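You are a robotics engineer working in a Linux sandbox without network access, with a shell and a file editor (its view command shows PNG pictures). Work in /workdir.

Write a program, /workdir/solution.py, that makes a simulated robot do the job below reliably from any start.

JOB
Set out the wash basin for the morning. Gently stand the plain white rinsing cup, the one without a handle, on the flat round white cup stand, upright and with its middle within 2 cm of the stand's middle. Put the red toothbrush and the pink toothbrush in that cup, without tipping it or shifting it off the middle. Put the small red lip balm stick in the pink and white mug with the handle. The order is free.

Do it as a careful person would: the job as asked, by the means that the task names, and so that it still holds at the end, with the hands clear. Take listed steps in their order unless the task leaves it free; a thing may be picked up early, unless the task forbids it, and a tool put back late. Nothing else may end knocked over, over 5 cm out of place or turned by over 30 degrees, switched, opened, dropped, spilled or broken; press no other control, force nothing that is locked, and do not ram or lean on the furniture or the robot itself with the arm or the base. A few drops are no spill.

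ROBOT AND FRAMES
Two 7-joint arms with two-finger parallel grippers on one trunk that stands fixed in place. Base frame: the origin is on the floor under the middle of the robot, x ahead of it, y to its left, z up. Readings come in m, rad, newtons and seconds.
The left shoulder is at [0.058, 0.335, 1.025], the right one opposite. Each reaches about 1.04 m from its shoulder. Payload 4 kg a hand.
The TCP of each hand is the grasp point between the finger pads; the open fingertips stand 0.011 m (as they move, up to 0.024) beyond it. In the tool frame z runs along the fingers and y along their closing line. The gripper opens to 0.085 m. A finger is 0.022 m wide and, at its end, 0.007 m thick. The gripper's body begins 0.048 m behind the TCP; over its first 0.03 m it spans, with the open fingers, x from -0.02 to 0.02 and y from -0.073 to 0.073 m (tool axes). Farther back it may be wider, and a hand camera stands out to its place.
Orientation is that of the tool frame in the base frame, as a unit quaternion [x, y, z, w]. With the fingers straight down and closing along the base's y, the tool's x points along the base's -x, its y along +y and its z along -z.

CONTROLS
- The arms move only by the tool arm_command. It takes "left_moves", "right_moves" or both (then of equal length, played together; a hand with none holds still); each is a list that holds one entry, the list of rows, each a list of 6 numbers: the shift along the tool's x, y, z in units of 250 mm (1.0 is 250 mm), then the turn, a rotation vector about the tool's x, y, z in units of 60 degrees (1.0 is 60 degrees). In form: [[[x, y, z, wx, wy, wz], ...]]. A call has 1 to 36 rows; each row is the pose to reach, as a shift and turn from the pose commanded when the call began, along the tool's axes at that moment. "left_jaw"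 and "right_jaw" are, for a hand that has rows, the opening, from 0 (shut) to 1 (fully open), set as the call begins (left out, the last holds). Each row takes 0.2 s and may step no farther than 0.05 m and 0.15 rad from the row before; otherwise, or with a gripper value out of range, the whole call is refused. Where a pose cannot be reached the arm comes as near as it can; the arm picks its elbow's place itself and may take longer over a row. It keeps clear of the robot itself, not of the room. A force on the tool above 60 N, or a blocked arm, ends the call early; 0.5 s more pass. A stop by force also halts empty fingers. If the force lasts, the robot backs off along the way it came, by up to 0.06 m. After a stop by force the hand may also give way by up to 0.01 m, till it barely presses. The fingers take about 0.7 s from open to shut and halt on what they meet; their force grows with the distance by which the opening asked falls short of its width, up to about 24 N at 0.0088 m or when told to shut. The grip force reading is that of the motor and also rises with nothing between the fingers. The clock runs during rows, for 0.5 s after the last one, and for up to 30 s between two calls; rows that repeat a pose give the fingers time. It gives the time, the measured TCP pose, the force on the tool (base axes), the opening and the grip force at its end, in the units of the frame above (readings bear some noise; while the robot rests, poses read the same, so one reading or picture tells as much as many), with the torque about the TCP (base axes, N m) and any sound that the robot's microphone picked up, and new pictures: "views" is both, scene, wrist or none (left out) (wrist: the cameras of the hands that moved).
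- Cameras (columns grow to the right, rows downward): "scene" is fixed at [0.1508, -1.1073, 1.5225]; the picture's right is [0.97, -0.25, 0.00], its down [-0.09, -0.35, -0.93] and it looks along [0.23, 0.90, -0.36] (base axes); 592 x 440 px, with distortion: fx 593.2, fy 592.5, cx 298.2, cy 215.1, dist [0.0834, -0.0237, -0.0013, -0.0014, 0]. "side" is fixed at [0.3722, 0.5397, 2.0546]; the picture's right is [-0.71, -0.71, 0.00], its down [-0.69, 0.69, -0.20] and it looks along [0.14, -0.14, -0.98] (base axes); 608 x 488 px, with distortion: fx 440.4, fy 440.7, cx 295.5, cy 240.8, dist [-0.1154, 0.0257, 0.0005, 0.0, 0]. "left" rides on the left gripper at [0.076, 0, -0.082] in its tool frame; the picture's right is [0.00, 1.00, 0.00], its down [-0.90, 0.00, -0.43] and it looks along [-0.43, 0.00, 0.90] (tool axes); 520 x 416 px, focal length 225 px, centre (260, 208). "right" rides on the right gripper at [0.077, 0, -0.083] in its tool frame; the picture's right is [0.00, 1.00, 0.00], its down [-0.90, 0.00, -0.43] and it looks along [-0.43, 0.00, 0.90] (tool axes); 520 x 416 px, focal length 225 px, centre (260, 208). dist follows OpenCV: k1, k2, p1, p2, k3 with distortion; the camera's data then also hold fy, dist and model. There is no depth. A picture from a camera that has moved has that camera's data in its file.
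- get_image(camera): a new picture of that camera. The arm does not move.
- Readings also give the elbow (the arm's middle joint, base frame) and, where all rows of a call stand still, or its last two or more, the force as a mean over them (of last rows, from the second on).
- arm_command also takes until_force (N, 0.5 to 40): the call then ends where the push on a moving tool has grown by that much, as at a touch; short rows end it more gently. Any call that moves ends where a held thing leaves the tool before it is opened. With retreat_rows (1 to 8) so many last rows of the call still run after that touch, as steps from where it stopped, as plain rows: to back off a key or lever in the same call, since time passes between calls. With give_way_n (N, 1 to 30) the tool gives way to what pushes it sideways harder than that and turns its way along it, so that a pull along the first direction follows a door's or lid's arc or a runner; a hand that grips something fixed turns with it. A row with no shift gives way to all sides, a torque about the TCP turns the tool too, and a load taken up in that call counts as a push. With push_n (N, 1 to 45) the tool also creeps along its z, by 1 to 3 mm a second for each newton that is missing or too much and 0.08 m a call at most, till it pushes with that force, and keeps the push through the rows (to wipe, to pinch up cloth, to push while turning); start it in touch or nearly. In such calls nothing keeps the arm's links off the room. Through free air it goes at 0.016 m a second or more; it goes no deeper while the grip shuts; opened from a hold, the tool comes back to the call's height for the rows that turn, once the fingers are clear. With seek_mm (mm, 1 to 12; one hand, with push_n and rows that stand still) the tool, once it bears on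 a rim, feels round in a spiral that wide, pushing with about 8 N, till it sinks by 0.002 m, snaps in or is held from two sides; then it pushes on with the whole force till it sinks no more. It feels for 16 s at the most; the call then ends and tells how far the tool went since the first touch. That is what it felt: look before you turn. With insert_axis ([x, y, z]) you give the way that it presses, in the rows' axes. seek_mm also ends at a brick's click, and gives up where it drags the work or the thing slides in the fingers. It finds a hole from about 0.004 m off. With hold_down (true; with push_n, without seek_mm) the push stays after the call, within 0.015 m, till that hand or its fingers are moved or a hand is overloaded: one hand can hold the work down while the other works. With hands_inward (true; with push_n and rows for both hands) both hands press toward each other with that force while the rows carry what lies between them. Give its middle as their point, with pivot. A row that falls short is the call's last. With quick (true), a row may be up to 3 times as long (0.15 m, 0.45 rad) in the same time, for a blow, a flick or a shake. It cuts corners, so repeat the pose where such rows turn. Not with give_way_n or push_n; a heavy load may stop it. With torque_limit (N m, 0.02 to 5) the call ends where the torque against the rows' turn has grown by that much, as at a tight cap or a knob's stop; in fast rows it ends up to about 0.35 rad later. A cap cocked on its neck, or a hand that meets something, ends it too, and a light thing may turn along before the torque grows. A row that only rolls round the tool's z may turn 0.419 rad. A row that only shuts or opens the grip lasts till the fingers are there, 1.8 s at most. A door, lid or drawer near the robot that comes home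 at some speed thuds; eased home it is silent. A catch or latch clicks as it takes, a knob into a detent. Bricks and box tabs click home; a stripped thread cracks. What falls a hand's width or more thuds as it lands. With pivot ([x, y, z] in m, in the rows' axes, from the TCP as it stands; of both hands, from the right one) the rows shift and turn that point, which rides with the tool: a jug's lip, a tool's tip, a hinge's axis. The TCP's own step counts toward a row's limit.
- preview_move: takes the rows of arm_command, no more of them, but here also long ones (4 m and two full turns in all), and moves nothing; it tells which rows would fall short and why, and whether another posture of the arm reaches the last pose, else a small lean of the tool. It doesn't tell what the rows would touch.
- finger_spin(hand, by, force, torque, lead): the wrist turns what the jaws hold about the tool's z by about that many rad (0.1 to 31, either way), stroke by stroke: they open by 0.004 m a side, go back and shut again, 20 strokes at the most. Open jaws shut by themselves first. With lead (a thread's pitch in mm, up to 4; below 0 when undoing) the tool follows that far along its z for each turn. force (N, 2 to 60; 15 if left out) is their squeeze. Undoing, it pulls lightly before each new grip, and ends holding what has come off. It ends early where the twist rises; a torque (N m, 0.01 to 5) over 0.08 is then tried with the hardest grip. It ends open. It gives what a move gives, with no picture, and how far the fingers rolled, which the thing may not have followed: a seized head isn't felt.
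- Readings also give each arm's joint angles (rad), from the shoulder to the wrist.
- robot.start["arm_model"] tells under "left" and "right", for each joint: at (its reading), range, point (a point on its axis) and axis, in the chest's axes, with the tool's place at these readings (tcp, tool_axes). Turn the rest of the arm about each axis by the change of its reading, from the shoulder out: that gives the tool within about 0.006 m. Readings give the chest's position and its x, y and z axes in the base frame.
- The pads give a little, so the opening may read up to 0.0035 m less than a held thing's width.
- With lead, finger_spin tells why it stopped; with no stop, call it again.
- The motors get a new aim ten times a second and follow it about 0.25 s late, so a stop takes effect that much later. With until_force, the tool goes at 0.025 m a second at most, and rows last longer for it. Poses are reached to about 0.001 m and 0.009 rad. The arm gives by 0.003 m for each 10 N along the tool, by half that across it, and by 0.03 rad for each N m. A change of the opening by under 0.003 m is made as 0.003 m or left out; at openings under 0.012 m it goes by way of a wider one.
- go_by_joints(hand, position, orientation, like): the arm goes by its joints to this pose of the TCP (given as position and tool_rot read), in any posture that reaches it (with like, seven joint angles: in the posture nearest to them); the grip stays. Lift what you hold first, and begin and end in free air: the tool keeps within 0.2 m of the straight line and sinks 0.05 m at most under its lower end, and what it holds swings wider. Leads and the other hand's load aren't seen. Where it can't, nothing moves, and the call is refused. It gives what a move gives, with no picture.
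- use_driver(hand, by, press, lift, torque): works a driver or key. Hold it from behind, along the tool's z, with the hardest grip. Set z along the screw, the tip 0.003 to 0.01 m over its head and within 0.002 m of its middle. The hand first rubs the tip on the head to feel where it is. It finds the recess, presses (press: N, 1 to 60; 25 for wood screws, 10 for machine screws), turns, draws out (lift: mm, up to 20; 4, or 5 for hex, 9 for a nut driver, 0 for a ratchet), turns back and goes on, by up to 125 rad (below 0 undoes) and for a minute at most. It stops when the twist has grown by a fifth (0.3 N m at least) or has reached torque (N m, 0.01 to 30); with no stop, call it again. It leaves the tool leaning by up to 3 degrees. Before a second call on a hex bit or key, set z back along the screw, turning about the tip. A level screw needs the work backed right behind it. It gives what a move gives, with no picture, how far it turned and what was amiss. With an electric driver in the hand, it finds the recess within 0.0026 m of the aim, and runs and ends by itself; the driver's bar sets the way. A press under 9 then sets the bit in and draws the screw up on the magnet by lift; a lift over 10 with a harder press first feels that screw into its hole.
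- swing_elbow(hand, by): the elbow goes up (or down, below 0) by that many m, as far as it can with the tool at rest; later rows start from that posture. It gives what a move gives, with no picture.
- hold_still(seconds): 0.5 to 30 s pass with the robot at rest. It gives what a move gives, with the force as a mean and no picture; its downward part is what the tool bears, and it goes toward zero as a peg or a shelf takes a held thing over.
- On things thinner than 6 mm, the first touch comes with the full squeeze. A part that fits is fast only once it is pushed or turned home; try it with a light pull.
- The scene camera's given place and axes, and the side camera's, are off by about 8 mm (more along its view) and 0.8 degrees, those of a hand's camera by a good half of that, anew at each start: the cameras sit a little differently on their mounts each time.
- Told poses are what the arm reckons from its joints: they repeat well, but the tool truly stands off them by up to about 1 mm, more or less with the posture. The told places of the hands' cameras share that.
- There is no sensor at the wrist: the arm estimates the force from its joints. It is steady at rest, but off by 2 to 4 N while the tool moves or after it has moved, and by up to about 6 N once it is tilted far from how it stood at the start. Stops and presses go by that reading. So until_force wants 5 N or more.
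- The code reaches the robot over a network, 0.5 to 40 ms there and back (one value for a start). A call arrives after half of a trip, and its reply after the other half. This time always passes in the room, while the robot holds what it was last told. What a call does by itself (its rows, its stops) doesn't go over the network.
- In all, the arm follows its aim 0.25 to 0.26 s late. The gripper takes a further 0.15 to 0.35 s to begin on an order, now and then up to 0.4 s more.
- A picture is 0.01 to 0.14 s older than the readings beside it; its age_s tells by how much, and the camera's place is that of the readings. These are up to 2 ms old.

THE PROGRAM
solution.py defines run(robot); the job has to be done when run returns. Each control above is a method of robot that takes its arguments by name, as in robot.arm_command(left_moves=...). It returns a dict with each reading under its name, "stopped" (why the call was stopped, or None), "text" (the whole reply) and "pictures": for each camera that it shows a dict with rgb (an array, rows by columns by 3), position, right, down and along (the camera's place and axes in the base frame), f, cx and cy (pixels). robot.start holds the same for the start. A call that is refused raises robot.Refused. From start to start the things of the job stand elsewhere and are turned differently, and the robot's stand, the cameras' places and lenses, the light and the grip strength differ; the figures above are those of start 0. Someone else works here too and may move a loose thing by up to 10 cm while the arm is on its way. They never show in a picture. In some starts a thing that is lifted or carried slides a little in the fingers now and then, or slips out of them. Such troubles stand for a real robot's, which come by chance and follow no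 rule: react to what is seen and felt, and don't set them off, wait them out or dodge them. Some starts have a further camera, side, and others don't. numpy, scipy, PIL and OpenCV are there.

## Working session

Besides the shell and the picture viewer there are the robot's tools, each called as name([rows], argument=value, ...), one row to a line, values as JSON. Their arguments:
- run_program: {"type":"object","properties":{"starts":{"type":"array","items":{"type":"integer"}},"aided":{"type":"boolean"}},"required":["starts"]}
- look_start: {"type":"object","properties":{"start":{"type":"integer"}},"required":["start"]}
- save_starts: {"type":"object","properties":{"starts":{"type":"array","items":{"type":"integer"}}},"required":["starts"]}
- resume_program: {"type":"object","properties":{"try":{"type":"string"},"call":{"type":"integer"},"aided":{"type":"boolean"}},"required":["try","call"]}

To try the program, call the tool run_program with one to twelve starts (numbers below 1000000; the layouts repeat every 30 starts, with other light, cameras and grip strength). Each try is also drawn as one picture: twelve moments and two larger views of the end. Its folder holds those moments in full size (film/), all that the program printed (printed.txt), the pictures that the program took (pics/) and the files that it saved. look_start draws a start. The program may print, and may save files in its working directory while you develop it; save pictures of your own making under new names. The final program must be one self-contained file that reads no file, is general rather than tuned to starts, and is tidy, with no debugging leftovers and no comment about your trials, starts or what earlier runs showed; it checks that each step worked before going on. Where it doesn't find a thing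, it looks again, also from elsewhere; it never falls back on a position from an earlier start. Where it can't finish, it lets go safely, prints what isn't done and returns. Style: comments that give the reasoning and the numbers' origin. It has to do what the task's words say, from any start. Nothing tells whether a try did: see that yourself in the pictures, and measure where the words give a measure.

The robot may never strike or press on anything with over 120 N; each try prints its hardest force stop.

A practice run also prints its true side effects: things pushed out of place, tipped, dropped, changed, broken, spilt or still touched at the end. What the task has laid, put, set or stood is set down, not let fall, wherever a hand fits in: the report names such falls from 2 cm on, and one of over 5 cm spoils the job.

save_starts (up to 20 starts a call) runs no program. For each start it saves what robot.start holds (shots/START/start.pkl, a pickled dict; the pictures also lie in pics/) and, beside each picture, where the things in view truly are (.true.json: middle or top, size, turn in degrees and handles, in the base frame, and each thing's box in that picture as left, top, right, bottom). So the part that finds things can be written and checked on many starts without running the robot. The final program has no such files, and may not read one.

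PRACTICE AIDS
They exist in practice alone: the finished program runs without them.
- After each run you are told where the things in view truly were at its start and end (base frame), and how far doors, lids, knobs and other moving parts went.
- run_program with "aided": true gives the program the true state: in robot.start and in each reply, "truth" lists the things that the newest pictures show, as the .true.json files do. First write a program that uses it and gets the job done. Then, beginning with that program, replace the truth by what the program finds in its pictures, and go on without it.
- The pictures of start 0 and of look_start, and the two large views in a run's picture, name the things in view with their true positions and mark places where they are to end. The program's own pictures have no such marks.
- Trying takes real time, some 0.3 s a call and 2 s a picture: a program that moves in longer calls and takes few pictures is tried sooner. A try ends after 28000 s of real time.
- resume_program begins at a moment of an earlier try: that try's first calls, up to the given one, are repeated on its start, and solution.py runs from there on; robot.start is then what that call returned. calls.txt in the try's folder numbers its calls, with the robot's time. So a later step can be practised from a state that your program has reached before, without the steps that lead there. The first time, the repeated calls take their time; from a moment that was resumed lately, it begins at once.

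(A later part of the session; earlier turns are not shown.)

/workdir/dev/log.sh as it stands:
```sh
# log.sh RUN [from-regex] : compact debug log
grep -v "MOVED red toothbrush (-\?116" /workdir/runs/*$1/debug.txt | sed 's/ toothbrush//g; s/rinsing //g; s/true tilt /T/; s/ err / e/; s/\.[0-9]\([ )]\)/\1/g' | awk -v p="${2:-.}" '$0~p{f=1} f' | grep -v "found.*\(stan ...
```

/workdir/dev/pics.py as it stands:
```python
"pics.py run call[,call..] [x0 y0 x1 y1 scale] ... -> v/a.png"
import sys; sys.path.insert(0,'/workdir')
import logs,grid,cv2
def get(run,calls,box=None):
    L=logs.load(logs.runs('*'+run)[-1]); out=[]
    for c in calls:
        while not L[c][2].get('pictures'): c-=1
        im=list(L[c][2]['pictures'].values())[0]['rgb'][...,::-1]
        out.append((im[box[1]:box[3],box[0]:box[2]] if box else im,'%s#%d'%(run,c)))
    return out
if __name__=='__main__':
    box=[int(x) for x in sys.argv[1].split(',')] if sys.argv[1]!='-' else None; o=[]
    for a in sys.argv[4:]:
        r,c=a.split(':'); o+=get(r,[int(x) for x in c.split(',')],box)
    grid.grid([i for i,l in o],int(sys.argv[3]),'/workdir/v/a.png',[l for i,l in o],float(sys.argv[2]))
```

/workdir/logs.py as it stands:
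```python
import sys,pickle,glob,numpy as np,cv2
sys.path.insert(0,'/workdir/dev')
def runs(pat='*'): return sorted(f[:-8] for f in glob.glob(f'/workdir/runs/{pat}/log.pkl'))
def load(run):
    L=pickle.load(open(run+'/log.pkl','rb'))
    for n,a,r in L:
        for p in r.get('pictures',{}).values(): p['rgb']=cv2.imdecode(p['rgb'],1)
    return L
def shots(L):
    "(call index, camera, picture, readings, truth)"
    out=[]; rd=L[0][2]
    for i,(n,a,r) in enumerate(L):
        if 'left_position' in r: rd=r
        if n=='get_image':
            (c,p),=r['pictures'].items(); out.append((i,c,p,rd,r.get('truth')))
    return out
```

run_program(starts=[140,141,142,143,144,145,146,147], aided=true)

```text
start 140: the program ran to its end; ended at 430 s after 246 calls; force stops 0; side effects: none; picture: runs/012_start140/film.png
truly, at the start (base frame, m): rinsing cup middle [0.795, -0.505, 0.833], turned -90.0 degrees; cup stand middle [0.671, -0.414, 0.796], turned 159.0 degrees; toothbrush middle [0.851, -0.426, 0.885], turned 10.0 degrees; toothbrush middle [0.911, -0.355, 0.875], turned -90.0 degrees; lip balm stick middle [0.871, 0.42, 0.824], turned -3.0 degrees; gargling mug middle [0.988, 0.311, 0.82], turned -176.0 degrees; hand towel middle [0.623, -0.521, 1.028], its own corners [[0.677, -0.491, 0.791], [0.555, -0.516, 0.771], [0.555, -0.525, 0.836], [0.686, -0.533, 0.842]], 5% lying open; hot towel cabinet door middle [0.13, -1.002, 0.993], turned to 0.0 degrees (shut 0.0, open 100.0)
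truly, at the end (base frame, m): rinsing cup middle [0.661, -0.41, 0.845], turned -81.0 degrees; cup stand middle [0.671, -0.413, 0.796], turned 159.0 degrees; toothbrush middle [0.678, -0.432, 0.882], turned 34.0 degrees; toothbrush middle [0.653, -0.439, 0.882], turned -1.0 degrees; lip balm stick middle [0.998, 0.309, 0.828], turned -12.0 degrees; gargling mug middle [0.988, 0.311, 0.82], turned -176.0 degrees; hand towel middle [0.623, -0.521, 1.028], its own corners [[0.677, -0.491, 0.791], [0.555, -0.516, 0.771], [0.555, -0.525, 0.836], [0.686, -0.533, 0.842]], 5% lying open; toothbrush middle [0.913, -0.385, 0.875], turned -29.0 degrees; white toothbrush stand middle [0.85, -0.422, 0.812], turned -80.0 degrees; toothpaste tube middle [0.875, -0.468, 0.867], turned -100.0 degrees; clear toothbrush stand middle [0.914, -0.368, 0.82], turned -89.0 degrees; tissue box middle [0.601, 0.632, 1.038], turned -76.0 degrees; toothbrush middle [0.942, -0.497, 0.885], turned -50.0 degrees; basin tap middle [1.031, -0.325, 0.917], turned to -0.0 degrees (shut 0.0, open 28.0); flat tray middle [0.602, 0.637, 1.043], turned -76.0 degrees; tall toothbrush stand middle [0.945, -0.495, 0.825], turned -90.0 degrees
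truly, parts that move: hot towel cabinet door turns from 0 (shut) to 100 (open) degrees: 0 at the start, 0 to 0 on the way, 0 at the end; basin tap turns from 0 (shut) to 28 (open) degrees: -0 at the start, -0 to -0 on the way, -0 at the end; drain knob slides from 0 (shut) to 24 (open) mm: -0 at the start, -0 to -0 on the way, -0 at the end; pop-up plug slides from 0 (shut) to 12 (open) mm: 12 at the start, 12 to 12 on the way, 12 at the end; left vanity door turns from 0 (shut) to 100 (open) degrees: 0 at the start, 0 to 0 on the way, 0 at the end; right vanity door turns from 0 (shut) to 86 (open) degrees: 0 at the start, 0 to 0 on the way, 0 at the end; mirror heater switch turns from -10 (shut) to 10 (open) degrees: -10 at the start, -10 to -10 on the way, -10 at the end; mirror light switch turns from -10 (shut) to 10 (open) degrees: -10 at the start, -10 to -10 on the way, -10 at the end
DROP rinsing cup at 0.32 #15
Setback with the rinsing cup: the rinsing cup is not in the hand
SKEW red toothbrush -15
DROP pink toothbrush at 0.12 #81
!! call 83 heard thud
Setback with the pink toothbrush: the pink toothbrush is not in the hand
Setback with the pink toothbrush: the pink toothbrush is no longer where it was
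Setback with the pink toothbrush: the pink toothbrush is no longer where it was
DROP lip balm at 0.13 #203
Setback with the lip balm: the lip balm is not in the hand
real s 1074 cpu s 63

start 141: the program ran to its end; ended at 511 s after 268 calls; force stops 0; side effects: none; picture: runs/012_start141/film.png
truly, at the start (base frame, m): rinsing cup middle [0.915, 0.18, 0.833], turned -49.0 degrees; cup stand middle [0.814, 0.138, 0.796], turned -45.0 degrees; toothbrush middle [0.938, 0.265, 0.885], turned 55.0 degrees; toothbrush middle [0.931, 0.358, 0.875], turned -45.0 degrees; lip balm stick middle [0.441, 0.715, 0.824], turned -120.0 degrees; gargling mug middle [0.301, 0.784, 0.82], turned -152.0 degrees
truly, at the end (base frame, m): rinsing cup middle [0.82, 0.128, 0.845], turned -40.0 degrees; cup stand middle [0.813, 0.137, 0.796], turned -46.0 degrees; toothbrush middle [0.846, 0.127, 0.884], turned 67.0 degrees; toothbrush middle [0.7, 0.449, 0.648], turned 153.0 degrees; lip balm stick middle [0.312, 0.79, 0.828], turned -108.0 degrees; gargling mug middle [0.301, 0.784, 0.82], turned -152.0 degrees; hand towel middle [0.844, 0.037, 1.028], its own corners [[0.861, 0.097, 0.791], [0.792, -0.008, 0.771], [0.798, -0.014, 0.836], [0.897, 0.073, 0.842]], 5% lying open; toothbrush middle [0.953, 0.338, 0.875], turned 15.0 degrees; white toothbrush stand middle [0.935, 0.267, 0.812], turned -35.0 degrees; toothpaste tube middle [0.985, 0.252, 0.867], turned -55.0 degrees; clear toothbrush stand middle [0.943, 0.351, 0.82], turned -45.0 degrees; toothbrush middle [1.053, 0.279, 0.885], turned -5.0 degrees; basin tap middle [0.994, 0.464, 0.917], turned to -0.0 degrees (shut 0.0, open 28.0); tall toothbrush stand middle [1.054, 0.283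, 0.825], turned -45.0 degrees; scalp brush middle [1.107, 0.379, 0.968], turned -45.0 degrees; drain knob middle [0.804, 0.663, 0.878], slid to -0.0 (shut 0.0, open 0.024)
truly, parts that move: mirror heater switch turns from -10 (shut) to 10 (open) degrees: -10 at the start, -10 to -10 on the way, -10 at the end; mirror light switch turns from -10 (shut) to 10 (open) degrees: -10 at the start, -10 to -10 on the way, -10 at the end; drain knob slides from 0 (shut) to 24 (open) mm: -0 at the start, -0 to -0 on the way, -0 at the end; basin tap turns from 0 (shut) to 28 (open) degrees: -0 at the start, -0 to -0 on the way, -0 at the end; pop-up plug slides from 0 (shut) to 12 (open) mm: 12 at the start, 12 to 12 on the way, 12 at the end; left vanity door turns from 0 (shut) to 100 (open) degrees: 0 at the start, 0 to 0 on the way, 0 at the end; right vanity door turns from 0 (shut) to 86 (open) degrees: 0 at the start, 0 to 0 on the way, 0 at the end; washer power button slides from 0 (shut) to 3 (open) mm: -0 at the start, -0 to -0 on the way, -0 at the end
DROP rinsing cup at 0.23 #22
Setback with the rinsing cup: the rinsing cup is not in the hand
SKEW red toothbrush 9
DROP pink toothbrush at 0.19 #88
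Setback with the pink toothbrush: the pink toothbrush is not in the hand
Setback with the pink toothbrush: the pink toothbrush is no longer where it was
Setback with the pink toothbrush: the pink toothbrush is no longer where it was
Setback with the pink toothbrush: the pink toothbrush is no longer where it was
Setback with the pink toothbrush: the pink toothbrush is no longer where it was
Setback with the pink toothbrush: the pink toothbrush is no longer where it was
DROP lip balm at 0.21 #223
Setback with the lip balm: the lip balm is not in the hand
Not done: the pink toothbrush is not in the rinsing cup.
real s 1169 cpu s 73

start 142: the program ran to its end; ended at 534 s after 277 calls; force stops 0; side effects: none; picture: runs/012_start142/film.png
truly, at the start (base frame, m): rinsing cup middle [0.919, 0.184, 0.833], turned -130.0 degrees; cup stand middle [0.814, 0.138, 0.796], turned -45.0 degrees; toothbrush middle [0.938, 0.265, 0.885], turned 55.0 degrees; toothbrush middle [0.931, 0.358, 0.875], turned -45.0 degrees; lip balm stick middle [0.467, 0.81, 0.824], turned 53.0 degrees; gargling mug middle [0.397, 0.856, 0.82], turned -52.0 degrees; mirror heater switch middle [0.619, 0.8, 1.179], turned to -10.0 degrees (shut -10.0, open 10.0); mirror light switch middle [0.619, 0.8, 1.214], turned to -10.0 degrees (shut -10.0, open 10.0)
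truly, at the end (base frame, m): rinsing cup middle [0.828, 0.136, 0.845], turned -136.0 degrees; cup stand middle [0.814, 0.137, 0.796], turned -45.0 degrees; toothbrush middle [0.85, 0.153, 0.888], turned 51.0 degrees; toothbrush middle [0.848, 0.127, 0.876], turned 113.0 degrees; lip balm stick middle [0.379, 0.873, 0.828], turned 68.0 degrees; gargling mug middle [0.387, 0.865, 0.82], turned -49.0 degrees; hand towel middle [0.844, 0.037, 1.028], its own corners [[0.861, 0.097, 0.791], [0.792, -0.008, 0.771], [0.798, -0.014, 0.837], [0.895, 0.072, 0.841]], 5% lying open; toothbrush middle [0.953, 0.338, 0.875], turned 15.0 degrees; white toothbrush stand middle [0.935, 0.267, 0.812], turned -35.0 degrees; toothpaste tube middle [0.985, 0.252, 0.867], turned -55.0 degrees; clear toothbrush stand middle [0.943, 0.351, 0.82], turned -45.0 degrees; toothbrush middle [1.053, 0.279, 0.885], turned -5.0 degrees; basin tap middle [0.994, 0.464, 0.917], turned to -0.0 degrees (shut 0.0, open 28.0); tall toothbrush stand middle [1.054, 0.283, 0.825], turned -45.0 degrees; scalp brush middle [1.107, 0.379, 0.968], turned -45.0 degrees; drain knob middle [0.804, 0.663, 0.878], slid to -0.0 (shut 0.0, open 0.024)
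truly, parts that move: mirror heater switch turns from -10 (shut) to 10 (open) degrees: -10 at the start, -10 to -10 on the way, -10 at the end; mirror light switch turns from -10 (shut) to 10 (open) degrees: -10 at the start, -10 to -10 on the way, -10 at the end; drain knob slides from 0 (shut) to 24 (open) mm: -0 at the start, -0 to -0 on the way, -0 at the end; pop-up plug slides from 0 (shut) to 12 (open) mm: 12 at the start, 12 to 12 on the way, 12 at the end; basin tap turns from 0 (shut) to 28 (open) degrees: -0 at the start, -0 to -0 on the way, -0 at the end; right vanity door turns from 0 (shut) to 86 (open) degrees: 0 at the start, 0 to 0 on the way, 0 at the end
DROP rinsing cup at 0.12 #23
Setback with the rinsing cup: the rinsing cup is not in the hand
SKEW red toothbrush -12
DROP pink toothbrush at 0.88 #89
Setback with the pink toothbrush: the pink toothbrush is not in the hand
!! travel #121 the arm took another posture
** #127 MOVED rinsing cup (5.0 -2.0 0.0) yaw -4.0 tilt 0 busy pink toothbrush
** #127 MOVED red toothbrush (5.0 -5.0 0.0) yaw -6.0 tilt 31 busy pink toothbrush
Setback with the pink toothbrush: the arm took another posture
** #178 MOVED red toothbrush (-9.0 20.0 1.0) yaw -15.0 tilt 32 busy pink toothbrush
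** #190 MOVED rinsing cup (4.0 8.0 0.0) yaw -2.0 tilt 0 busy pink toothbrush
** #190 MOVED red toothbrush (7.0 8.0 6.0) yaw -16.0 tilt 22 busy pink toothbrush
DROP lip balm at 0.80 #228
** #238 MOVED mug (-10.0 9.0 0.0) yaw 3.0 tilt 0 busy lip balm
Setback with the lip balm: it left the hand
real s 1381 cpu s 76

start 143: the program ran to its end; ended at 412 s after 228 calls; force stops 0; side effects: none; picture: runs/012_start143/film.png
truly, at the start (base frame, m): rinsing cup middle [0.919, 0.134, 0.833], turned -45.0 degrees; cup stand middle [0.804, 0.166, 0.796], turned 52.0 degrees; toothbrush middle [0.902, 0.23, 0.885], turned 55.0 degrees; toothbrush middle [0.896, 0.323, 0.875], turned -45.0 degrees; lip balm stick middle [0.305, 0.782, 0.824], turned 21.0 degrees; gargling mug middle [0.274, 0.709, 0.82], turned -33.0 degrees; rolled hand towel middle [0.616, -0.728, 0.875], turned -41.0 degrees; hot towel cabinet door middle [0.801, -0.687, 0.993], turned to 0.0 degrees (shut 0.0, open 100.0); mirror heater switch middle [0.583, 0.764, 1.179], turned to -10.0 degrees (shut -10.0, open 10.0); rolled hand towel middle [0.661, -0.767, 0.875], turned -41.0 degrees; mirror light switch middle [0.583, 0.764, 1.214], turned to -10.0 degrees (shut -10.0, open 10.0); bamboo tray middle [0.661, -0.767, 0.859], turned -41.0 degrees; hot towel cabinet middle [0.877, -0.608, 0.965], turned -45.0 degrees; rolled hand towel middle [0.706, -0.807, 0.875], turned -41.0 degrees
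truly, at the end (base frame, m): rinsing cup middle [0.814, 0.174, 0.845], turned -44.0 degrees; cup stand middle [0.804, 0.166, 0.796], turned 52.0 degrees; toothbrush middle [0.845, 0.17, 0.888], turned 83.0 degrees; toothbrush middle [0.817, 0.15, 0.879], turned 113.0 degrees; lip balm stick middle [0.254, 0.705, 0.825], turned 79.0 degrees; gargling mug middle [0.266, 0.697, 0.82], turned -30.0 degrees; hand towel middle [0.809, 0.002, 1.028], its own corners [[0.826, 0.061, 0.791], [0.757, -0.043, 0.771], [0.763, -0.05, 0.836], [0.862, 0.037, 0.842]], 5% lying open; toothbrush middle [0.918, 0.303, 0.875], turned 15.0 degrees; white toothbrush stand middle [0.9, 0.232, 0.812], turned -35.0 degrees; toothpaste tube middle [0.95, 0.217, 0.867], turned -55.0 degrees; clear toothbrush stand middle [0.907, 0.316, 0.82], turned -45.0 degrees; rolled hand towel middle [0.616, -0.728, 0.875], turned -41.0 degrees; toothbrush middle [1.018, 0.244, 0.885], turned -5.0 degrees; basin tap middle [0.959, 0.429, 0.917], turned to -0.0 degrees (shut 0.0, open 28.0); hot towel cabinet door middle [0.801, -0.687, 0.993], turned to 0.0 degrees (shut 0.0, open 100.0); rolled hand towel middle [0.661, -0.767, 0.875], turned -41.0 degrees
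truly, parts that move: hot towel cabinet door turns from 0 (shut) to 100 (open) degrees: 0 at the start, 0 to 0 on the way, 0 at the end; mirror heater switch turns from -10 (shut) to 10 (open) degrees: -10 at the start, -10 to -10 on the way, -10 at the end; mirror light switch turns from -10 (shut) to 10 (open) degrees: -10 at the start, -10 to -10 on the way, -10 at the end; drain knob slides from 0 (shut) to 24 (open) mm: -0 at the start, -0 to -0 on the way, -0 at the end; basin tap turns from 0 (shut) to 28 (open) degrees: -0 at the start, -0 to -0 on the way, -0 at the end; pop-up plug slides from 0 (shut) to 12 (open) mm: 12 at the start, 12 to 12 on the way, 12 at the end; left vanity door turns from 0 (shut) to 100 (open) degrees: 0 at the start, 0 to 0 on the way, 0 at the end; right vanity door turns from 0 (shut) to 86 (open) degrees: 0 at the start, 0 to 0 on the way, 0 at the end
DROP rinsing cup at 0.21 #17
Setback with the rinsing cup: the rinsing cup is not in the hand
SKEW red toothbrush 13
DROP pink toothbrush at 0.39 #83
!! call 85 heard thud
Setback with the pink toothbrush: the pink toothbrush is not in the hand
** #124 MOVED rinsing cup (4.0 0.0 -1.0) yaw -1.0 tilt 0 busy pink toothbrush
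** #124 MOVED red toothbrush (8.0 -1.0 6.0) yaw -2.0 tilt 22 busy pink toothbrush
DROP lip balm at 0.62 #158
Setback with the lip balm: the lip balm is not in the hand
** #168 MOVED mug (-8.0 -12.0 0.0) yaw 3.0 tilt 0 busy lip balm
Setback with the lip balm: the lip balm is no longer where it was
real s 1082 cpu s 53

start 144: the program ran to its end; ended at 179 s after 107 calls; force stops 0; side effects: cup white tipped; picture: runs/012_start144/film.png
truly, at the start (base frame, m): rinsing cup middle [0.964, 0.076, 0.833], turned -153.0 degrees; cup stand middle [0.831, 0.107, 0.796], turned -137.0 degrees; toothbrush middle [0.938, 0.195, 0.885], turned 55.0 degrees; toothbrush middle [0.931, 0.287, 0.875], turned -45.0 degrees; lip balm stick middle [0.307, 0.706, 0.824], turned 118.0 degrees; gargling mug middle [0.413, 0.763, 0.82], turned 142.0 degrees; rolled hand towel middle [0.651, -0.763, 0.875], turned -41.0 degrees; hot towel cabinet door middle [0.836, -0.722, 0.993], turned to 0.0 degrees (shut 0.0, open 100.0); rolled hand towel middle [0.697, -0.803, 0.875], turned -41.0 degrees; bamboo tray middle [0.697, -0.803, 0.859], turned -41.0 degrees; mirror heater switch middle [0.619, 0.729, 1.179], turned to -10.0 degrees (shut -10.0, open 10.0); mirror light switch middle [0.619, 0.729, 1.214], turned to -10.0 degrees (shut -10.0, open 10.0)
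truly, at the end (base frame, m): rinsing cup middle [0.946, 0.103, 0.822], turned -102.0 degrees; cup stand middle [0.831, 0.107, 0.796], turned -137.0 degrees; toothbrush middle [0.938, 0.195, 0.885], turned 55.0 degrees; toothbrush middle [0.931, 0.287, 0.875], turned -45.0 degrees; lip balm stick middle [0.421, 0.759, 0.825], turned -30.0 degrees; gargling mug middle [0.414, 0.765, 0.82], turned 134.0 degrees; hand towel middle [0.844, -0.033, 1.028], its own corners [[0.861, 0.026, 0.791], [0.792, -0.078, 0.771], [0.799, -0.085, 0.836], [0.897, 0.002, 0.842]], 5% lying open; toothbrush middle [0.953, 0.267, 0.875], turned 15.0 degrees; white toothbrush stand middle [0.935, 0.197, 0.812], turned -35.0 degrees; toothpaste tube middle [0.985, 0.182, 0.867], turned -55.0 degrees; clear toothbrush stand middle [0.943, 0.281, 0.82], turned -45.0 degrees; toothbrush middle [1.053, 0.209, 0.885], turned -5.0 degrees; basin tap middle [0.994, 0.393, 0.917], turned to -0.0 degrees (shut 0.0, open 28.0); rolled hand towel middle [0.651, -0.763, 0.875], turned -41.0 degrees; tall toothbrush stand middle [1.054, 0.212, 0.825], turned -45.0 degrees; hot towel cabinet door middle [0.836, -0.722, 0.993], turned to 0.0 degrees (shut 0.0, open 100.0)
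truly, parts that move: hot towel cabinet door turns from 0 (shut) to 100 (open) degrees: 0 at the start, 0 to 0 on the way, 0 at the end; mirror heater switch turns from -10 (shut) to 10 (open) degrees: -10 at the start, -10 to -10 on the way, -10 at the end; mirror light switch turns from -10 (shut) to 10 (open) degrees: -10 at the start, -10 to -10 on the way, -10 at the end; drain knob slides from 0 (shut) to 24 (open) mm: -0 at the start, -0 to -0 on the way, -0 at the end; basin tap turns from 0 (shut) to 28 (open) degrees: -0 at the start, -0 to -0 on the way, -0 at the end; pop-up plug slides from 0 (shut) to 12 (open) mm: 12 at the start, 12 to 12 on the way, 12 at the end; washer power button slides from 0 (shut) to 3 (open) mm: -0 at the start, -0 to -0 on the way, -0 at the end; washer start button slides from 0 (shut) to 3 (open) mm: -0 at the start, -0 to -0 on the way, -0 at the end
DROP rinsing cup at 0.69 #17
Setback with the rinsing cup: the rinsing cup is not in the hand
DROP lip balm at 0.54 #59
Setback with the lip balm: the lip balm is not in the hand
** #83 MOVED mug (6.0 0.0 0.0) yaw -1.0 tilt 0 busy lip balm
** #89 MOVED mug (-4.0 2.0 2.0) yaw -2.0 tilt 6 busy lip balm
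Not done: the rinsing cup is not on the cup stand.
Not done: the red toothbrush is not in the rinsing cup.
Not done: the pink toothbrush is not in the rinsing cup.
real s 658 cpu s 29

start 145: the program ran to its end; ended at 460 s after 249 calls; force stops 0; side effects: none; picture: runs/012_start145/film.png
truly, at the start (base frame, m): rinsing cup middle [0.919, 0.134, 0.833], turned -45.0 degrees; cup stand middle [0.765, 0.122, 0.796], turned -148.0 degrees; toothbrush middle [0.902, 0.23, 0.885], turned 55.0 degrees; toothbrush middle [0.896, 0.323, 0.875], turned -45.0 degrees; lip balm stick middle [0.479, 0.854, 0.824], turned 172.0 degrees; gargling mug middle [0.282, 0.569, 0.82], turned -16.0 degrees; rolled hand towel middle [0.616, -0.728, 0.875], turned -41.0 degrees; hot towel cabinet door middle [0.801, -0.687, 0.993], turned to 0.0 degrees (shut 0.0, open 100.0); rolled hand towel middle [0.661, -0.767, 0.875], turned -41.0 degrees; bamboo tray middle [0.661, -0.767, 0.859], turned -41.0 degrees; hot towel cabinet middle [0.877, -0.608, 0.965], turned -45.0 degrees; mirror heater switch middle [0.583, 0.764, 1.179], turned to -10.0 degrees (shut -10.0, open 10.0); mirror light switch middle [0.583, 0.764, 1.214], turned to -10.0 degrees (shut -10.0, open 10.0); rolled hand towel middle [0.706, -0.807, 0.875], turned -41.0 degrees
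truly, at the end (base frame, m): rinsing cup middle [0.756, 0.117, 0.845], turned -65.0 degrees; cup stand middle [0.765, 0.122, 0.796], turned -148.0 degrees; toothbrush middle [0.781, 0.106, 0.882], turned 78.0 degrees; toothbrush middle [0.773, 0.121, 0.879], turned -73.0 degrees; lip balm stick middle [0.268, 0.573, 0.824], turned -110.0 degrees; gargling mug middle [0.282, 0.569, 0.82], turned -15.0 degrees; hand towel middle [0.809, 0.002, 1.028], its own corners [[0.826, 0.061, 0.791], [0.757, -0.043, 0.771], [0.763, -0.05, 0.836], [0.862, 0.037, 0.842]], 5% lying open; toothbrush middle [0.918, 0.303, 0.875], turned 15.0 degrees; white toothbrush stand middle [0.901, 0.233, 0.812], turned -37.0 degrees; toothpaste tube middle [0.95, 0.217, 0.867], turned -55.0 degrees; clear toothbrush stand middle [0.907, 0.316, 0.82], turned -45.0 degrees; rolled hand towel middle [0.616, -0.728, 0.875], turned -41.0 degrees; toothbrush middle [1.018, 0.244, 0.885], turned -5.0 degrees; hot towel cabinet door middle [0.801, -0.687, 0.993], turned to 0.0 degrees (shut 0.0, open 100.0); basin tap middle [0.959, 0.429, 0.917], turned to -0.0 degrees (shut 0.0, open 28.0); rolled hand towel middle [0.661, -0.767, 0.875], turned -41.0 degrees
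truly, parts that move: hot towel cabinet door turns from 0 (shut) to 100 (open) degrees: 0 at the start, 0 to 0 on the way, 0 at the end; mirror heater switch turns from -10 (shut) to 10 (open) degrees: -10 at the start, -10 to -10 on the way, -10 at the end; mirror light switch turns from -10 (shut) to 10 (open) degrees: -10 at the start, -10 to -10 on the way, -10 at the end; drain knob slides from 0 (shut) to 24 (open) mm: -0 at the start, -0 to -0 on the way, -0 at the end; basin tap turns from 0 (shut) to 28 (open) degrees: -0 at the start, -0 to -0 on the way, -0 at the end; pop-up plug slides from 0 (shut) to 12 (open) mm: 12 at the start, 12 to 12 on the way, 12 at the end; left vanity door turns from 0 (shut) to 100 (open) degrees: 0 at the start, 0 to 0 on the way, 0 at the end; right vanity door turns from 0 (shut) to 86 (open) degrees: 0 at the start, 0 to 0 on the way, 0 at the end
** #11 MOVED rinsing cup (-79.0 45.0 0.0) yaw -5.0 tilt 0 busy None
Setback with the rinsing cup: the rinsing cup is no longer where it was
DROP rinsing cup at 0.54 #26
Setback with the rinsing cup: it left the hand
SKEW red toothbrush 14
DROP pink toothbrush at 0.53 #96
!! call 98 heard thud
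Setback with the pink toothbrush: the pink toothbrush is not in the hand
Setback with the pink toothbrush: the pink toothbrush is no longer where it was
Setback with the pink toothbrush: the pink toothbrush is no longer where it was
Setback with the pink toothbrush: the pink toothbrush is no longer where it was
DROP lip balm at 0.43 #198
Setback with the lip balm: the lip balm is not in the hand
real s 1209 cpu s 65

start 146: the program ran to its end; ended at 229 s after 129 calls; force stops 0; side effects: cup white tipped; picture: runs/012_start146/film.png
truly, at the start (base frame, m): rinsing cup middle [0.913, 0.11, 0.833], turned 43.0 degrees; cup stand middle [0.779, 0.102, 0.796], turned -45.0 degrees; toothbrush middle [0.902, 0.23, 0.885], turned 55.0 degrees; toothbrush middle [0.896, 0.323, 0.875], turned -45.0 degrees; lip balm stick middle [0.639, 0.714, 0.824], turned 20.0 degrees; gargling mug middle [0.329, 0.689, 0.82], turned -77.0 degrees; rolled hand towel middle [0.616, -0.728, 0.875], turned -41.0 degrees; hot towel cabinet door middle [0.801, -0.687, 0.993], turned to 0.0 degrees (shut 0.0, open 100.0); rolled hand towel middle [0.661, -0.767, 0.875], turned -41.0 degrees; bamboo tray middle [0.661, -0.767, 0.859], turned -41.0 degrees; hot towel cabinet middle [0.877, -0.608, 0.965], turned -45.0 degrees; rolled hand towel middle [0.706, -0.807, 0.875], turned -41.0 degrees
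truly, at the end (base frame, m): rinsing cup middle [0.9, 0.122, 0.822], turned 93.0 degrees; cup stand middle [0.779, 0.102, 0.796], turned -45.0 degrees; toothbrush middle [0.902, 0.23, 0.885], turned 55.0 degrees; toothbrush middle [0.896, 0.323, 0.875], turned -45.0 degrees; lip balm stick middle [0.327, 0.7, 0.828], turned 86.0 degrees; gargling mug middle [0.329, 0.689, 0.82], turned -77.0 degrees; hand towel middle [0.808, 0.002, 1.028], its own corners [[0.826, 0.061, 0.791], [0.757, -0.043, 0.771], [0.763, -0.05, 0.837], [0.86, 0.037, 0.841]], 5% lying open; toothbrush middle [0.918, 0.303, 0.875], turned 15.0 degrees; white toothbrush stand middle [0.899, 0.232, 0.812], turned -35.0 degrees; toothpaste tube middle [0.95, 0.217, 0.867], turned -55.0 degrees; clear toothbrush stand middle [0.907, 0.316, 0.82], turned -45.0 degrees; rolled hand towel middle [0.616, -0.728, 0.875], turned -41.0 degrees; hot towel cabinet door middle [0.801, -0.687, 0.993], turned to 0.0 degrees (shut 0.0, open 100.0); toothbrush middle [1.018, 0.244, 0.885], turned -5.0 degrees; basin tap middle [0.959, 0.429, 0.917], turned to -0.0 degrees (shut 0.0, open 28.0); rolled hand towel middle [0.661, -0.767, 0.875], turned -41.0 degrees
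truly, parts that move: hot towel cabinet door turns from 0 (shut) to 100 (open) degrees: 0 at the start, 0 to 0 on the way, 0 at the end; basin tap turns from 0 (shut) to 28 (open) degrees: -0 at the start, -0 to -0 on the way, -0 at the end; drain knob slides from 0 (shut) to 24 (open) mm: -0 at the start, -0 to -0 on the way, -0 at the end; pop-up plug slides from 0 (shut) to 12 (open) mm: 12 at the start, 12 to 12 on the way, 12 at the end; mirror heater switch turns from -10 (shut) to 10 (open) degrees: -10 at the start, -10 to -10 on the way, -10 at the end; mirror light switch turns from -10 (shut) to 10 (open) degrees: -10 at the start, -10 to -10 on the way, -10 at the end; washer power button slides from 0 (shut) to 3 (open) mm: -0 at the start, -0 to -0 on the way, -0 at the end; left mirror door turns from 0 (shut) to 100 (open) degrees: 12.6 at the start, 12.6 to 12.6 on the way, 12.6 at the end
DROP rinsing cup at 0.60 #22
Setback with the rinsing cup: the rinsing cup is not in the hand
DROP lip balm at 0.43 #67
Setback with the lip balm: the lip balm is not in the hand
Not done: the rinsing cup is not on the cup stand.
Not done: the red toothbrush is not in the rinsing cup.
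Not done: the pink toothbrush is not in the rinsing cup.
real s 783 cpu s 36

start 147: the program ran to its end; ended at 199 s after 120 calls; force stops 0; side effects: cup white tipped; picture: runs/012_start147/film.png
truly, at the start (base frame, m): rinsing cup middle [0.919, 0.135, 0.833], turned -45.0 degrees; cup stand middle [0.774, 0.112, 0.796], turned 35.0 degrees; toothbrush middle [0.902, 0.23, 0.885], turned 55.0 degrees; toothbrush middle [0.895, 0.323, 0.875], turned -45.0 degrees; lip balm stick middle [0.44, 0.704, 0.824], turned -7.0 degrees; gargling mug middle [0.267, 0.762, 0.82], turned -125.0 degrees; mirror heater switch middle [0.583, 0.765, 1.179], turned to -10.0 degrees (shut -10.0, open 10.0); mirror light switch middle [0.583, 0.765, 1.214], turned to -10.0 degrees (shut -10.0, open 10.0); soap bar middle [0.543, 0.755, 0.802], turned -25.0 degrees; hand towel middle [0.809, 0.002, 1.028], its own corners [[0.826, 0.062, 0.791], [0.757, -0.043, 0.771], [0.763, -0.049, 0.836], [0.862, 0.037, 0.842]], 5% lying open; drain knob middle [0.768, 0.628, 0.878], slid to -0.0 (shut 0.0, open 0.024); left mirror door middle [0.47, 0.851, 1.429], turned to 12.6 degrees (shut 0.0, open 100.0)
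truly, at the end (base frame, m): rinsing cup middle [0.891, 0.101, 0.822], turned -77.0 degrees; cup stand middle [0.774, 0.112, 0.796], turned 35.0 degrees; toothbrush middle [0.902, 0.23, 0.885], turned 55.0 degrees; toothbrush middle [0.895, 0.323, 0.875], turned -45.0 degrees; lip balm stick middle [0.273, 0.772, 0.828], turned 21.0 degrees; gargling mug middle [0.267, 0.762, 0.82], turned -125.0 degrees; hand towel middle [0.809, 0.002, 1.028], its own corners [[0.826, 0.062, 0.791], [0.757, -0.043, 0.771], [0.763, -0.049, 0.837], [0.86, 0.038, 0.841]], 5% lying open; toothbrush middle [0.918, 0.303, 0.875], turned 15.0 degrees; white toothbrush stand middle [0.899, 0.232, 0.812], turned -35.0 degrees; toothpaste tube middle [0.95, 0.217, 0.867], turned -55.0 degrees; clear toothbrush stand middle [0.907, 0.316, 0.82], turned -45.0 degrees; toothbrush middle [1.018, 0.244, 0.885], turned -5.0 degrees; basin tap middle [0.959, 0.429, 0.917], turned to -0.0 degrees (shut 0.0, open 28.0); tall toothbrush stand middle [1.018, 0.248, 0.825], turned -45.0 degrees; scalp brush middle [1.071, 0.344, 0.968], turned -45.0 degrees; drain knob middle [0.768, 0.628, 0.878], slid to -0.0 (shut 0.0, open 0.024)
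truly, parts that move: mirror heater switch turns from -10 (shut) to 10 (open) degrees: -10 at the start, -10 to -10 on the way, -10 at the end; mirror light switch turns from -10 (shut) to 10 (open) degrees: -10 at the start, -10 to -10 on the way, -10 at the end; drain knob slides from 0 (shut) to 24 (open) mm: -0 at the start, -0 to -0 on the way, -0 at the end; left mirror door turns from 0 (shut) to 100 (open) degrees: 12.6 at the start, 12.6 to 12.6 on the way, 12.6 at the end; pop-up plug slides from 0 (shut) to 12 (open) mm: 12 at the start, 12 to 12 on the way, 12 at the end; basin tap turns from 0 (shut) to 28 (open) degrees: -0 at the start, -0 to -0 on the way, -0 at the end; washer power button slides from 0 (shut) to 3 (open) mm: -0 at the start, -0 to -0 on the way, -0 at the end; washer start button slides from 0 (shut) to 3 (open) mm: -0 at the start, -0 to -0 on the way, -0 at the end
** #16 MOVED rinsing cup (-45.0 44.0 0.0) yaw 2.0 tilt 0 busy None
Setback with the rinsing cup: the rinsing cup is no longer where it was
DROP rinsing cup at 0.76 #31
Setback with the rinsing cup: the rinsing cup is not in the hand
DROP lip balm at 0.39 #75
Setback with the lip balm: the lip balm is not in the hand
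Not done: the rinsing cup is not on the cup stand.
Not done: the red toothbrush is not in the rinsing cup.
Not done: the pink toothbrush is not in the rinsing cup.
real s 775 cpu s 33
```

```bash
cd /workdir && ls runs | tail -8 && bash dev/log.sh 012_start141 "DROP pink" | grep -v "red\|search cup\|found.*cup" | head -40; echo; bash dev/log.sh 012_start145 "DROP pink" | grep -v "red\|search cup\|found.*cup" | head -32; echo; bash dev/log.sh 012_start140 "DROP pink" | grep -v "red\|search cup\|found.*cup" | head -26
```

```text
012_start140
012_start141
012_start142
012_start143
012_start144
012_start145
012_start146
012_start147
DROP pink at 0.19 #88
Setback with the pink: the pink is not in the hand
    search pink s0.71 pink (-25 -82 661) t13 e(-69 -25 13) T90
  found #102 pink (-25 -82 661) t13 e(-69 -25 13) T90
  grasp pink left heading -65 pitch 40 opening 0.04 gap 0.0314
  again #110 s0.00 shift (1 -13 0) pink (-24 -95 661) t13 e(-68 -38 13) T90
Setback with the pink: the pink is no longer where it was
    search pink s0.73 pink (-23 -79 648) t14 e(-67 -21 0) T90
  found #131 pink (-23 -79 648) t14 e(-67 -21 0) T90
  grasp pink left heading -63 pitch 38 opening 0.04 gap 0.0155
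  again #140 s0.04 shift (-8 11 -0) pink (-31 -68 648) t14 e(-75 -10 0) T90
Setback with the pink: the pink is no longer where it was
    search pink s0.47 pink (-29 -76 628) t13 e(-73 -18 -19) T90
  found #160 pink (-29 -76 628) t13 e(-73 -18 -19) T90
  grasp pink left heading -101 pitch 41 opening 0.04 gap 0.0005
  again #162 s0.07 shift (8 15 -0) pink (-21 -60 628) t13 e(-65 -2 -19) T90
Setback with the pink: the pink is no longer where it was
    search pink s0.70 pink (-23 -81 655) t14 e(-67 -23 7) T90
  found #169 pink (-23 -81 655) t14 e(-67 -23 7) T90
  grasp pink left heading -64 pitch 39 opening 0.04 gap 0.0251
  again #178 s0.00 shift (7 -13 0) pink (-16 -94 655) t14 e(-60 -36 7) T90
Setback with the pink: the pink is no longer where it was
    search pink s0.65 pink (-25 -82 662) t15 e(-69 -24 14) T90
  found #197 pink (-25 -82 662) t15 e(-69 -24 14) T90
  grasp pink left heading -60 pitch 40 opening 0.04 gap 0.0240
  again #199 s0.09 shift (-10 13 -0) pink (-36 -68 662) t15 e(-80 -11 14) T90
Setback with the pink: the pink is no longer where it was
    search pink s0.57 pink (-2 -64 611) t29 e(-46 -6 -36) T90
  found #206 pink (-2 -64 611) t29 e(-46 -6 -36) T90
    search mug s0.78 mug (16 456 821) t2 e(0 -1 1) T0
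    search lip balm s0.71 lip balm (55 312 825) t3 e(1 -0 1) T0
  found #215 lip balm (54 312 824) t0 e(1 -0 0) T0
  grasp lip balm left heading 35 pitch 35 opening 0.05 gap 0.0284
  again #217 s0.74 shift (-1 0 -0) lip balm (53 313 824) t0 e(-0 0 0) T0
  again #219 s0.67 shift (-0 0 -0) lip balm (52 313 824) t0 e(-0 0 -0) T0
    #222 gripped lip balm (52 313 824) t0 e(-0 0 0) T0 w 0.0167
  place heading 50 pitch 35 lean to 65 gap 0.0065
DROP lip balm at 0.21 #223
Setback with the lip balm: the lip balm is not in the hand
    search mug s0.85 mug (16 456 822) t1 e(-0 -1 2) T0

DROP pink at 0.53 #96
   !! call 98 heard thud
Setback with the pink: the pink is not in the hand
    search pink s0.55 pink (-6 -114 644) t59 e(-9 -11 -6) T90
  found #110 pink (-6 -114 644) t59 e(-9 -11 -6) T90
  grasp pink left heading -100 pitch 88 opening 0.026000000000000002 gap 0.0268
  again #112 s0.41 shift (1 -3 -0) pink (-5 -117 644) t59 e(-7 -14 -6) T90
  again #114 s0.55 shift (-8 -15 -0) pink (-12 -131 644) t59 e(-15 -27 -6) T90
Setback with the pink: the pink is no longer where it was
    search pink s0.61 pink (-6 -112 642) t50 e(-8 -9 -8) T90
  found #122 pink (-6 -112 642) t50 e(-8 -9 -8) T90
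  grasp pink left heading -133 pitch 88 opening 0.04 gap 0.0097
  again #124 s0.77 shift (-1 -9 0) pink (-7 -122 642) t50 e(-10 -18 -8) T90
  again #126 s0.86 shift (-5 -9 0) pink (-8 -124 642) t50 e(-11 -21 -8) T90
Setback with the pink: the pink is no longer where it was
    search pink s0.58 pink (-2 -106 638) t56 e(-4 -3 -12) T90
  found #137 pink (-2 -106 638) t56 e(-4 -3 -12) T90
  grasp pink left heading -120 pitch 86 opening 0.026000000000000002 gap 0.0216
  again #139 s0.43 shift (-4 -12 -0) pink (-6 -119 638) t56 e(-8 -15 -12) T90
Setback with the pink: the pink is no longer where it was
    search pink s0.61 pink (-3 -107 640) t55 e(-6 -4 -10) T90
  found #149 pink (-3 -107 640) t55 e(-6 -4 -10) T90
  grasp pink left heading -126 pitch 85 opening 0.026000000000000002 gap 0.0230
  again #151 s0.44 shift (-0 -7 0) pink (-4 -115 640) t55 e(-6 -11 -10) T90
  again #153 s0.47 shift (-3 -7 0) pink (-4 -116 640) t55 e(-7 -13 -10) T90
    #159 gripped pink (-0 -109 640) t55 e(-3 -6 -11) T90 w 0.0099
  place heading -22 pitch 34 lean to 15 gap 0.0133
    #162 over pink (-86 -325 988) t2 e(13 -4 0) T37 w 0.0099
    hangs #162 (-37 13 9)
  place heading -41 pitch 10 lean to 15 gap 0.0139
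    #164 over pink (-85 -325 988) t3 e(2 -1 3) T14 w 0.0099
    hangs #164 (-2 2 0)

DROP pink at 0.12 #81
   !! call 83 heard thud
Setback with the pink: the pink is not in the hand
    search pink s0.29 pink (4 -91 586) t16 e(64 -44 -62) T87
    search pink s0.60 pink (-17 -106 683) t18 e(42 -59 34) T87
  found #101 pink (-17 -106 683) t18 e(42 -59 34) T87
  grasp pink right heading -41 pitch 40 opening 0.04 gap 0.0189
  again #103 s0.36 shift (-10 13 -0) pink (-27 -92 683) t18 e(31 -45 34) T87
Setback with the pink: the pink is no longer where it was
    search pink s0.03 pink (-1 -91 566) t9 e(57 -44 -82) T87
    search pink s0.62 pink (-15 -104 671) t21 e(43 -57 22) T87
  found #118 pink (-15 -104 671) t21 e(43 -57 22) T87
  grasp pink right heading -35 pitch 43 opening 0.04 gap 0.0157
  again #120 s0.43 shift (-9 11 0) pink (-24 -93 671) t21 e(34 -46 22) T87
Setback with the pink: the pink is no longer where it was
    search pink s0.23 pink (3 -91 586) t16 e(62 -44 -62) T87
    search pink s0.14 pink (-9 -89 613) t18 e(50 -42 -35) T87
    search pink s0.83 pink (-60 -47 656) t83 e(-1 -0 7) T87
  found #146 pink (-60 -47 656) t83 e(-1 -0 7) T87
  grasp pink right heading -56 pitch 82 opening 0.026000000000000002 gap 0.0260
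  again #148 s0.81 shift (-4 4 0) pink (-64 -43 656) t83 e(-5 3 7) T87
  again #150 s0.82 shift (-2 2 0) pink (-62 -45 656) t83 e(-3 1 7) T87
    #156 gripped pink (-60 -47 656) t83 e(-0 -0 7) T87 w 0.0099
  place heading -89 pitch 18 lean to -135 gap 0.0135
    #171 over pink (-123 -354 989) t2 e(-0 11 2) T2 w 0.0099
    hangs #171 (-1 -8 0)
```

```bash
cd /workdir && for s in 144 146 147; do bash dev/log.sh 012_start$s "DROP cup" | grep "cup\|#" | grep -v "red\|pink" | head -7; grep -o "found #[0-9]* cup stand" runs/012_start$s/debug.txt | tr '\n' ' '; echo; done; python3 dev/pics.py 130,20,450,260 1.4 3 012_start144:27,29,31 012_start146:32,34,36 012_start147:41,43,45
```

```text
DROP cup at 0.69 #17
Setback with the cup: the cup is not in the hand
    search cup s0.11 cup (-86 -322 825) t3 e(-107 102 3) T86
    search cup s0.13 cup (-71 -335 837) t5 e(-92 89 15) T86
    search cup s0.08 cup (-80 -277 805) t6 e(-101 147 -16) T86
  found #51 lip balm (-3 453 824) t0 e(-1 0 -0) T0
  again #53 s0.61 shift (0 -1 -0) lip balm (-3 452 824) t0 e(-0 -0 -0) T0
found #9 cup stand found #30 cup stand found #36 cup stand found #107 cup stand 
DROP cup at 0.60 #22
Setback with the cup: the cup is not in the hand
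    search cup s0.06 cup (-98 -328 825) t1 e(-102 101 3) T86
    search cup s0.09 cup (-86 -346 837) t2 e(-90 83 15) T86
    search cup s0.02 cup (156 233 804) t2 e(152 662 -17) T86
  found #55 lip balm (242 171 824) t0 e(2 -1 0) T0
  again #61 s0.58 shift (-1 1 -0) lip balm (240 172 824) t0 e(0 -0 0) T0
found #14 cup stand found #35 cup stand found #41 cup stand found #129 cup stand 
DROP cup at 0.76 #31
Setback with the cup: the cup is not in the hand
    search cup s0.10 cup (-89 -312 826) t1 e(-69 126 4) T85
    search cup s0.09 cup (-77 -332 836) t2 e(-57 106 14) T85
    search cup s0.04 cup (151 227 806) t5 e(171 666 -15) T85
  found #65 lip balm (90 306 824) t0 e(-0 1 -0) T0
  again #69 s0.72 shift (-0 -0 -0) lip balm (90 306 824) t0 e(-0 0 -0) T0
found #14 cup stand found #23 cup stand found #44 cup stand found #50 cup stand found #120 cup stand 
```

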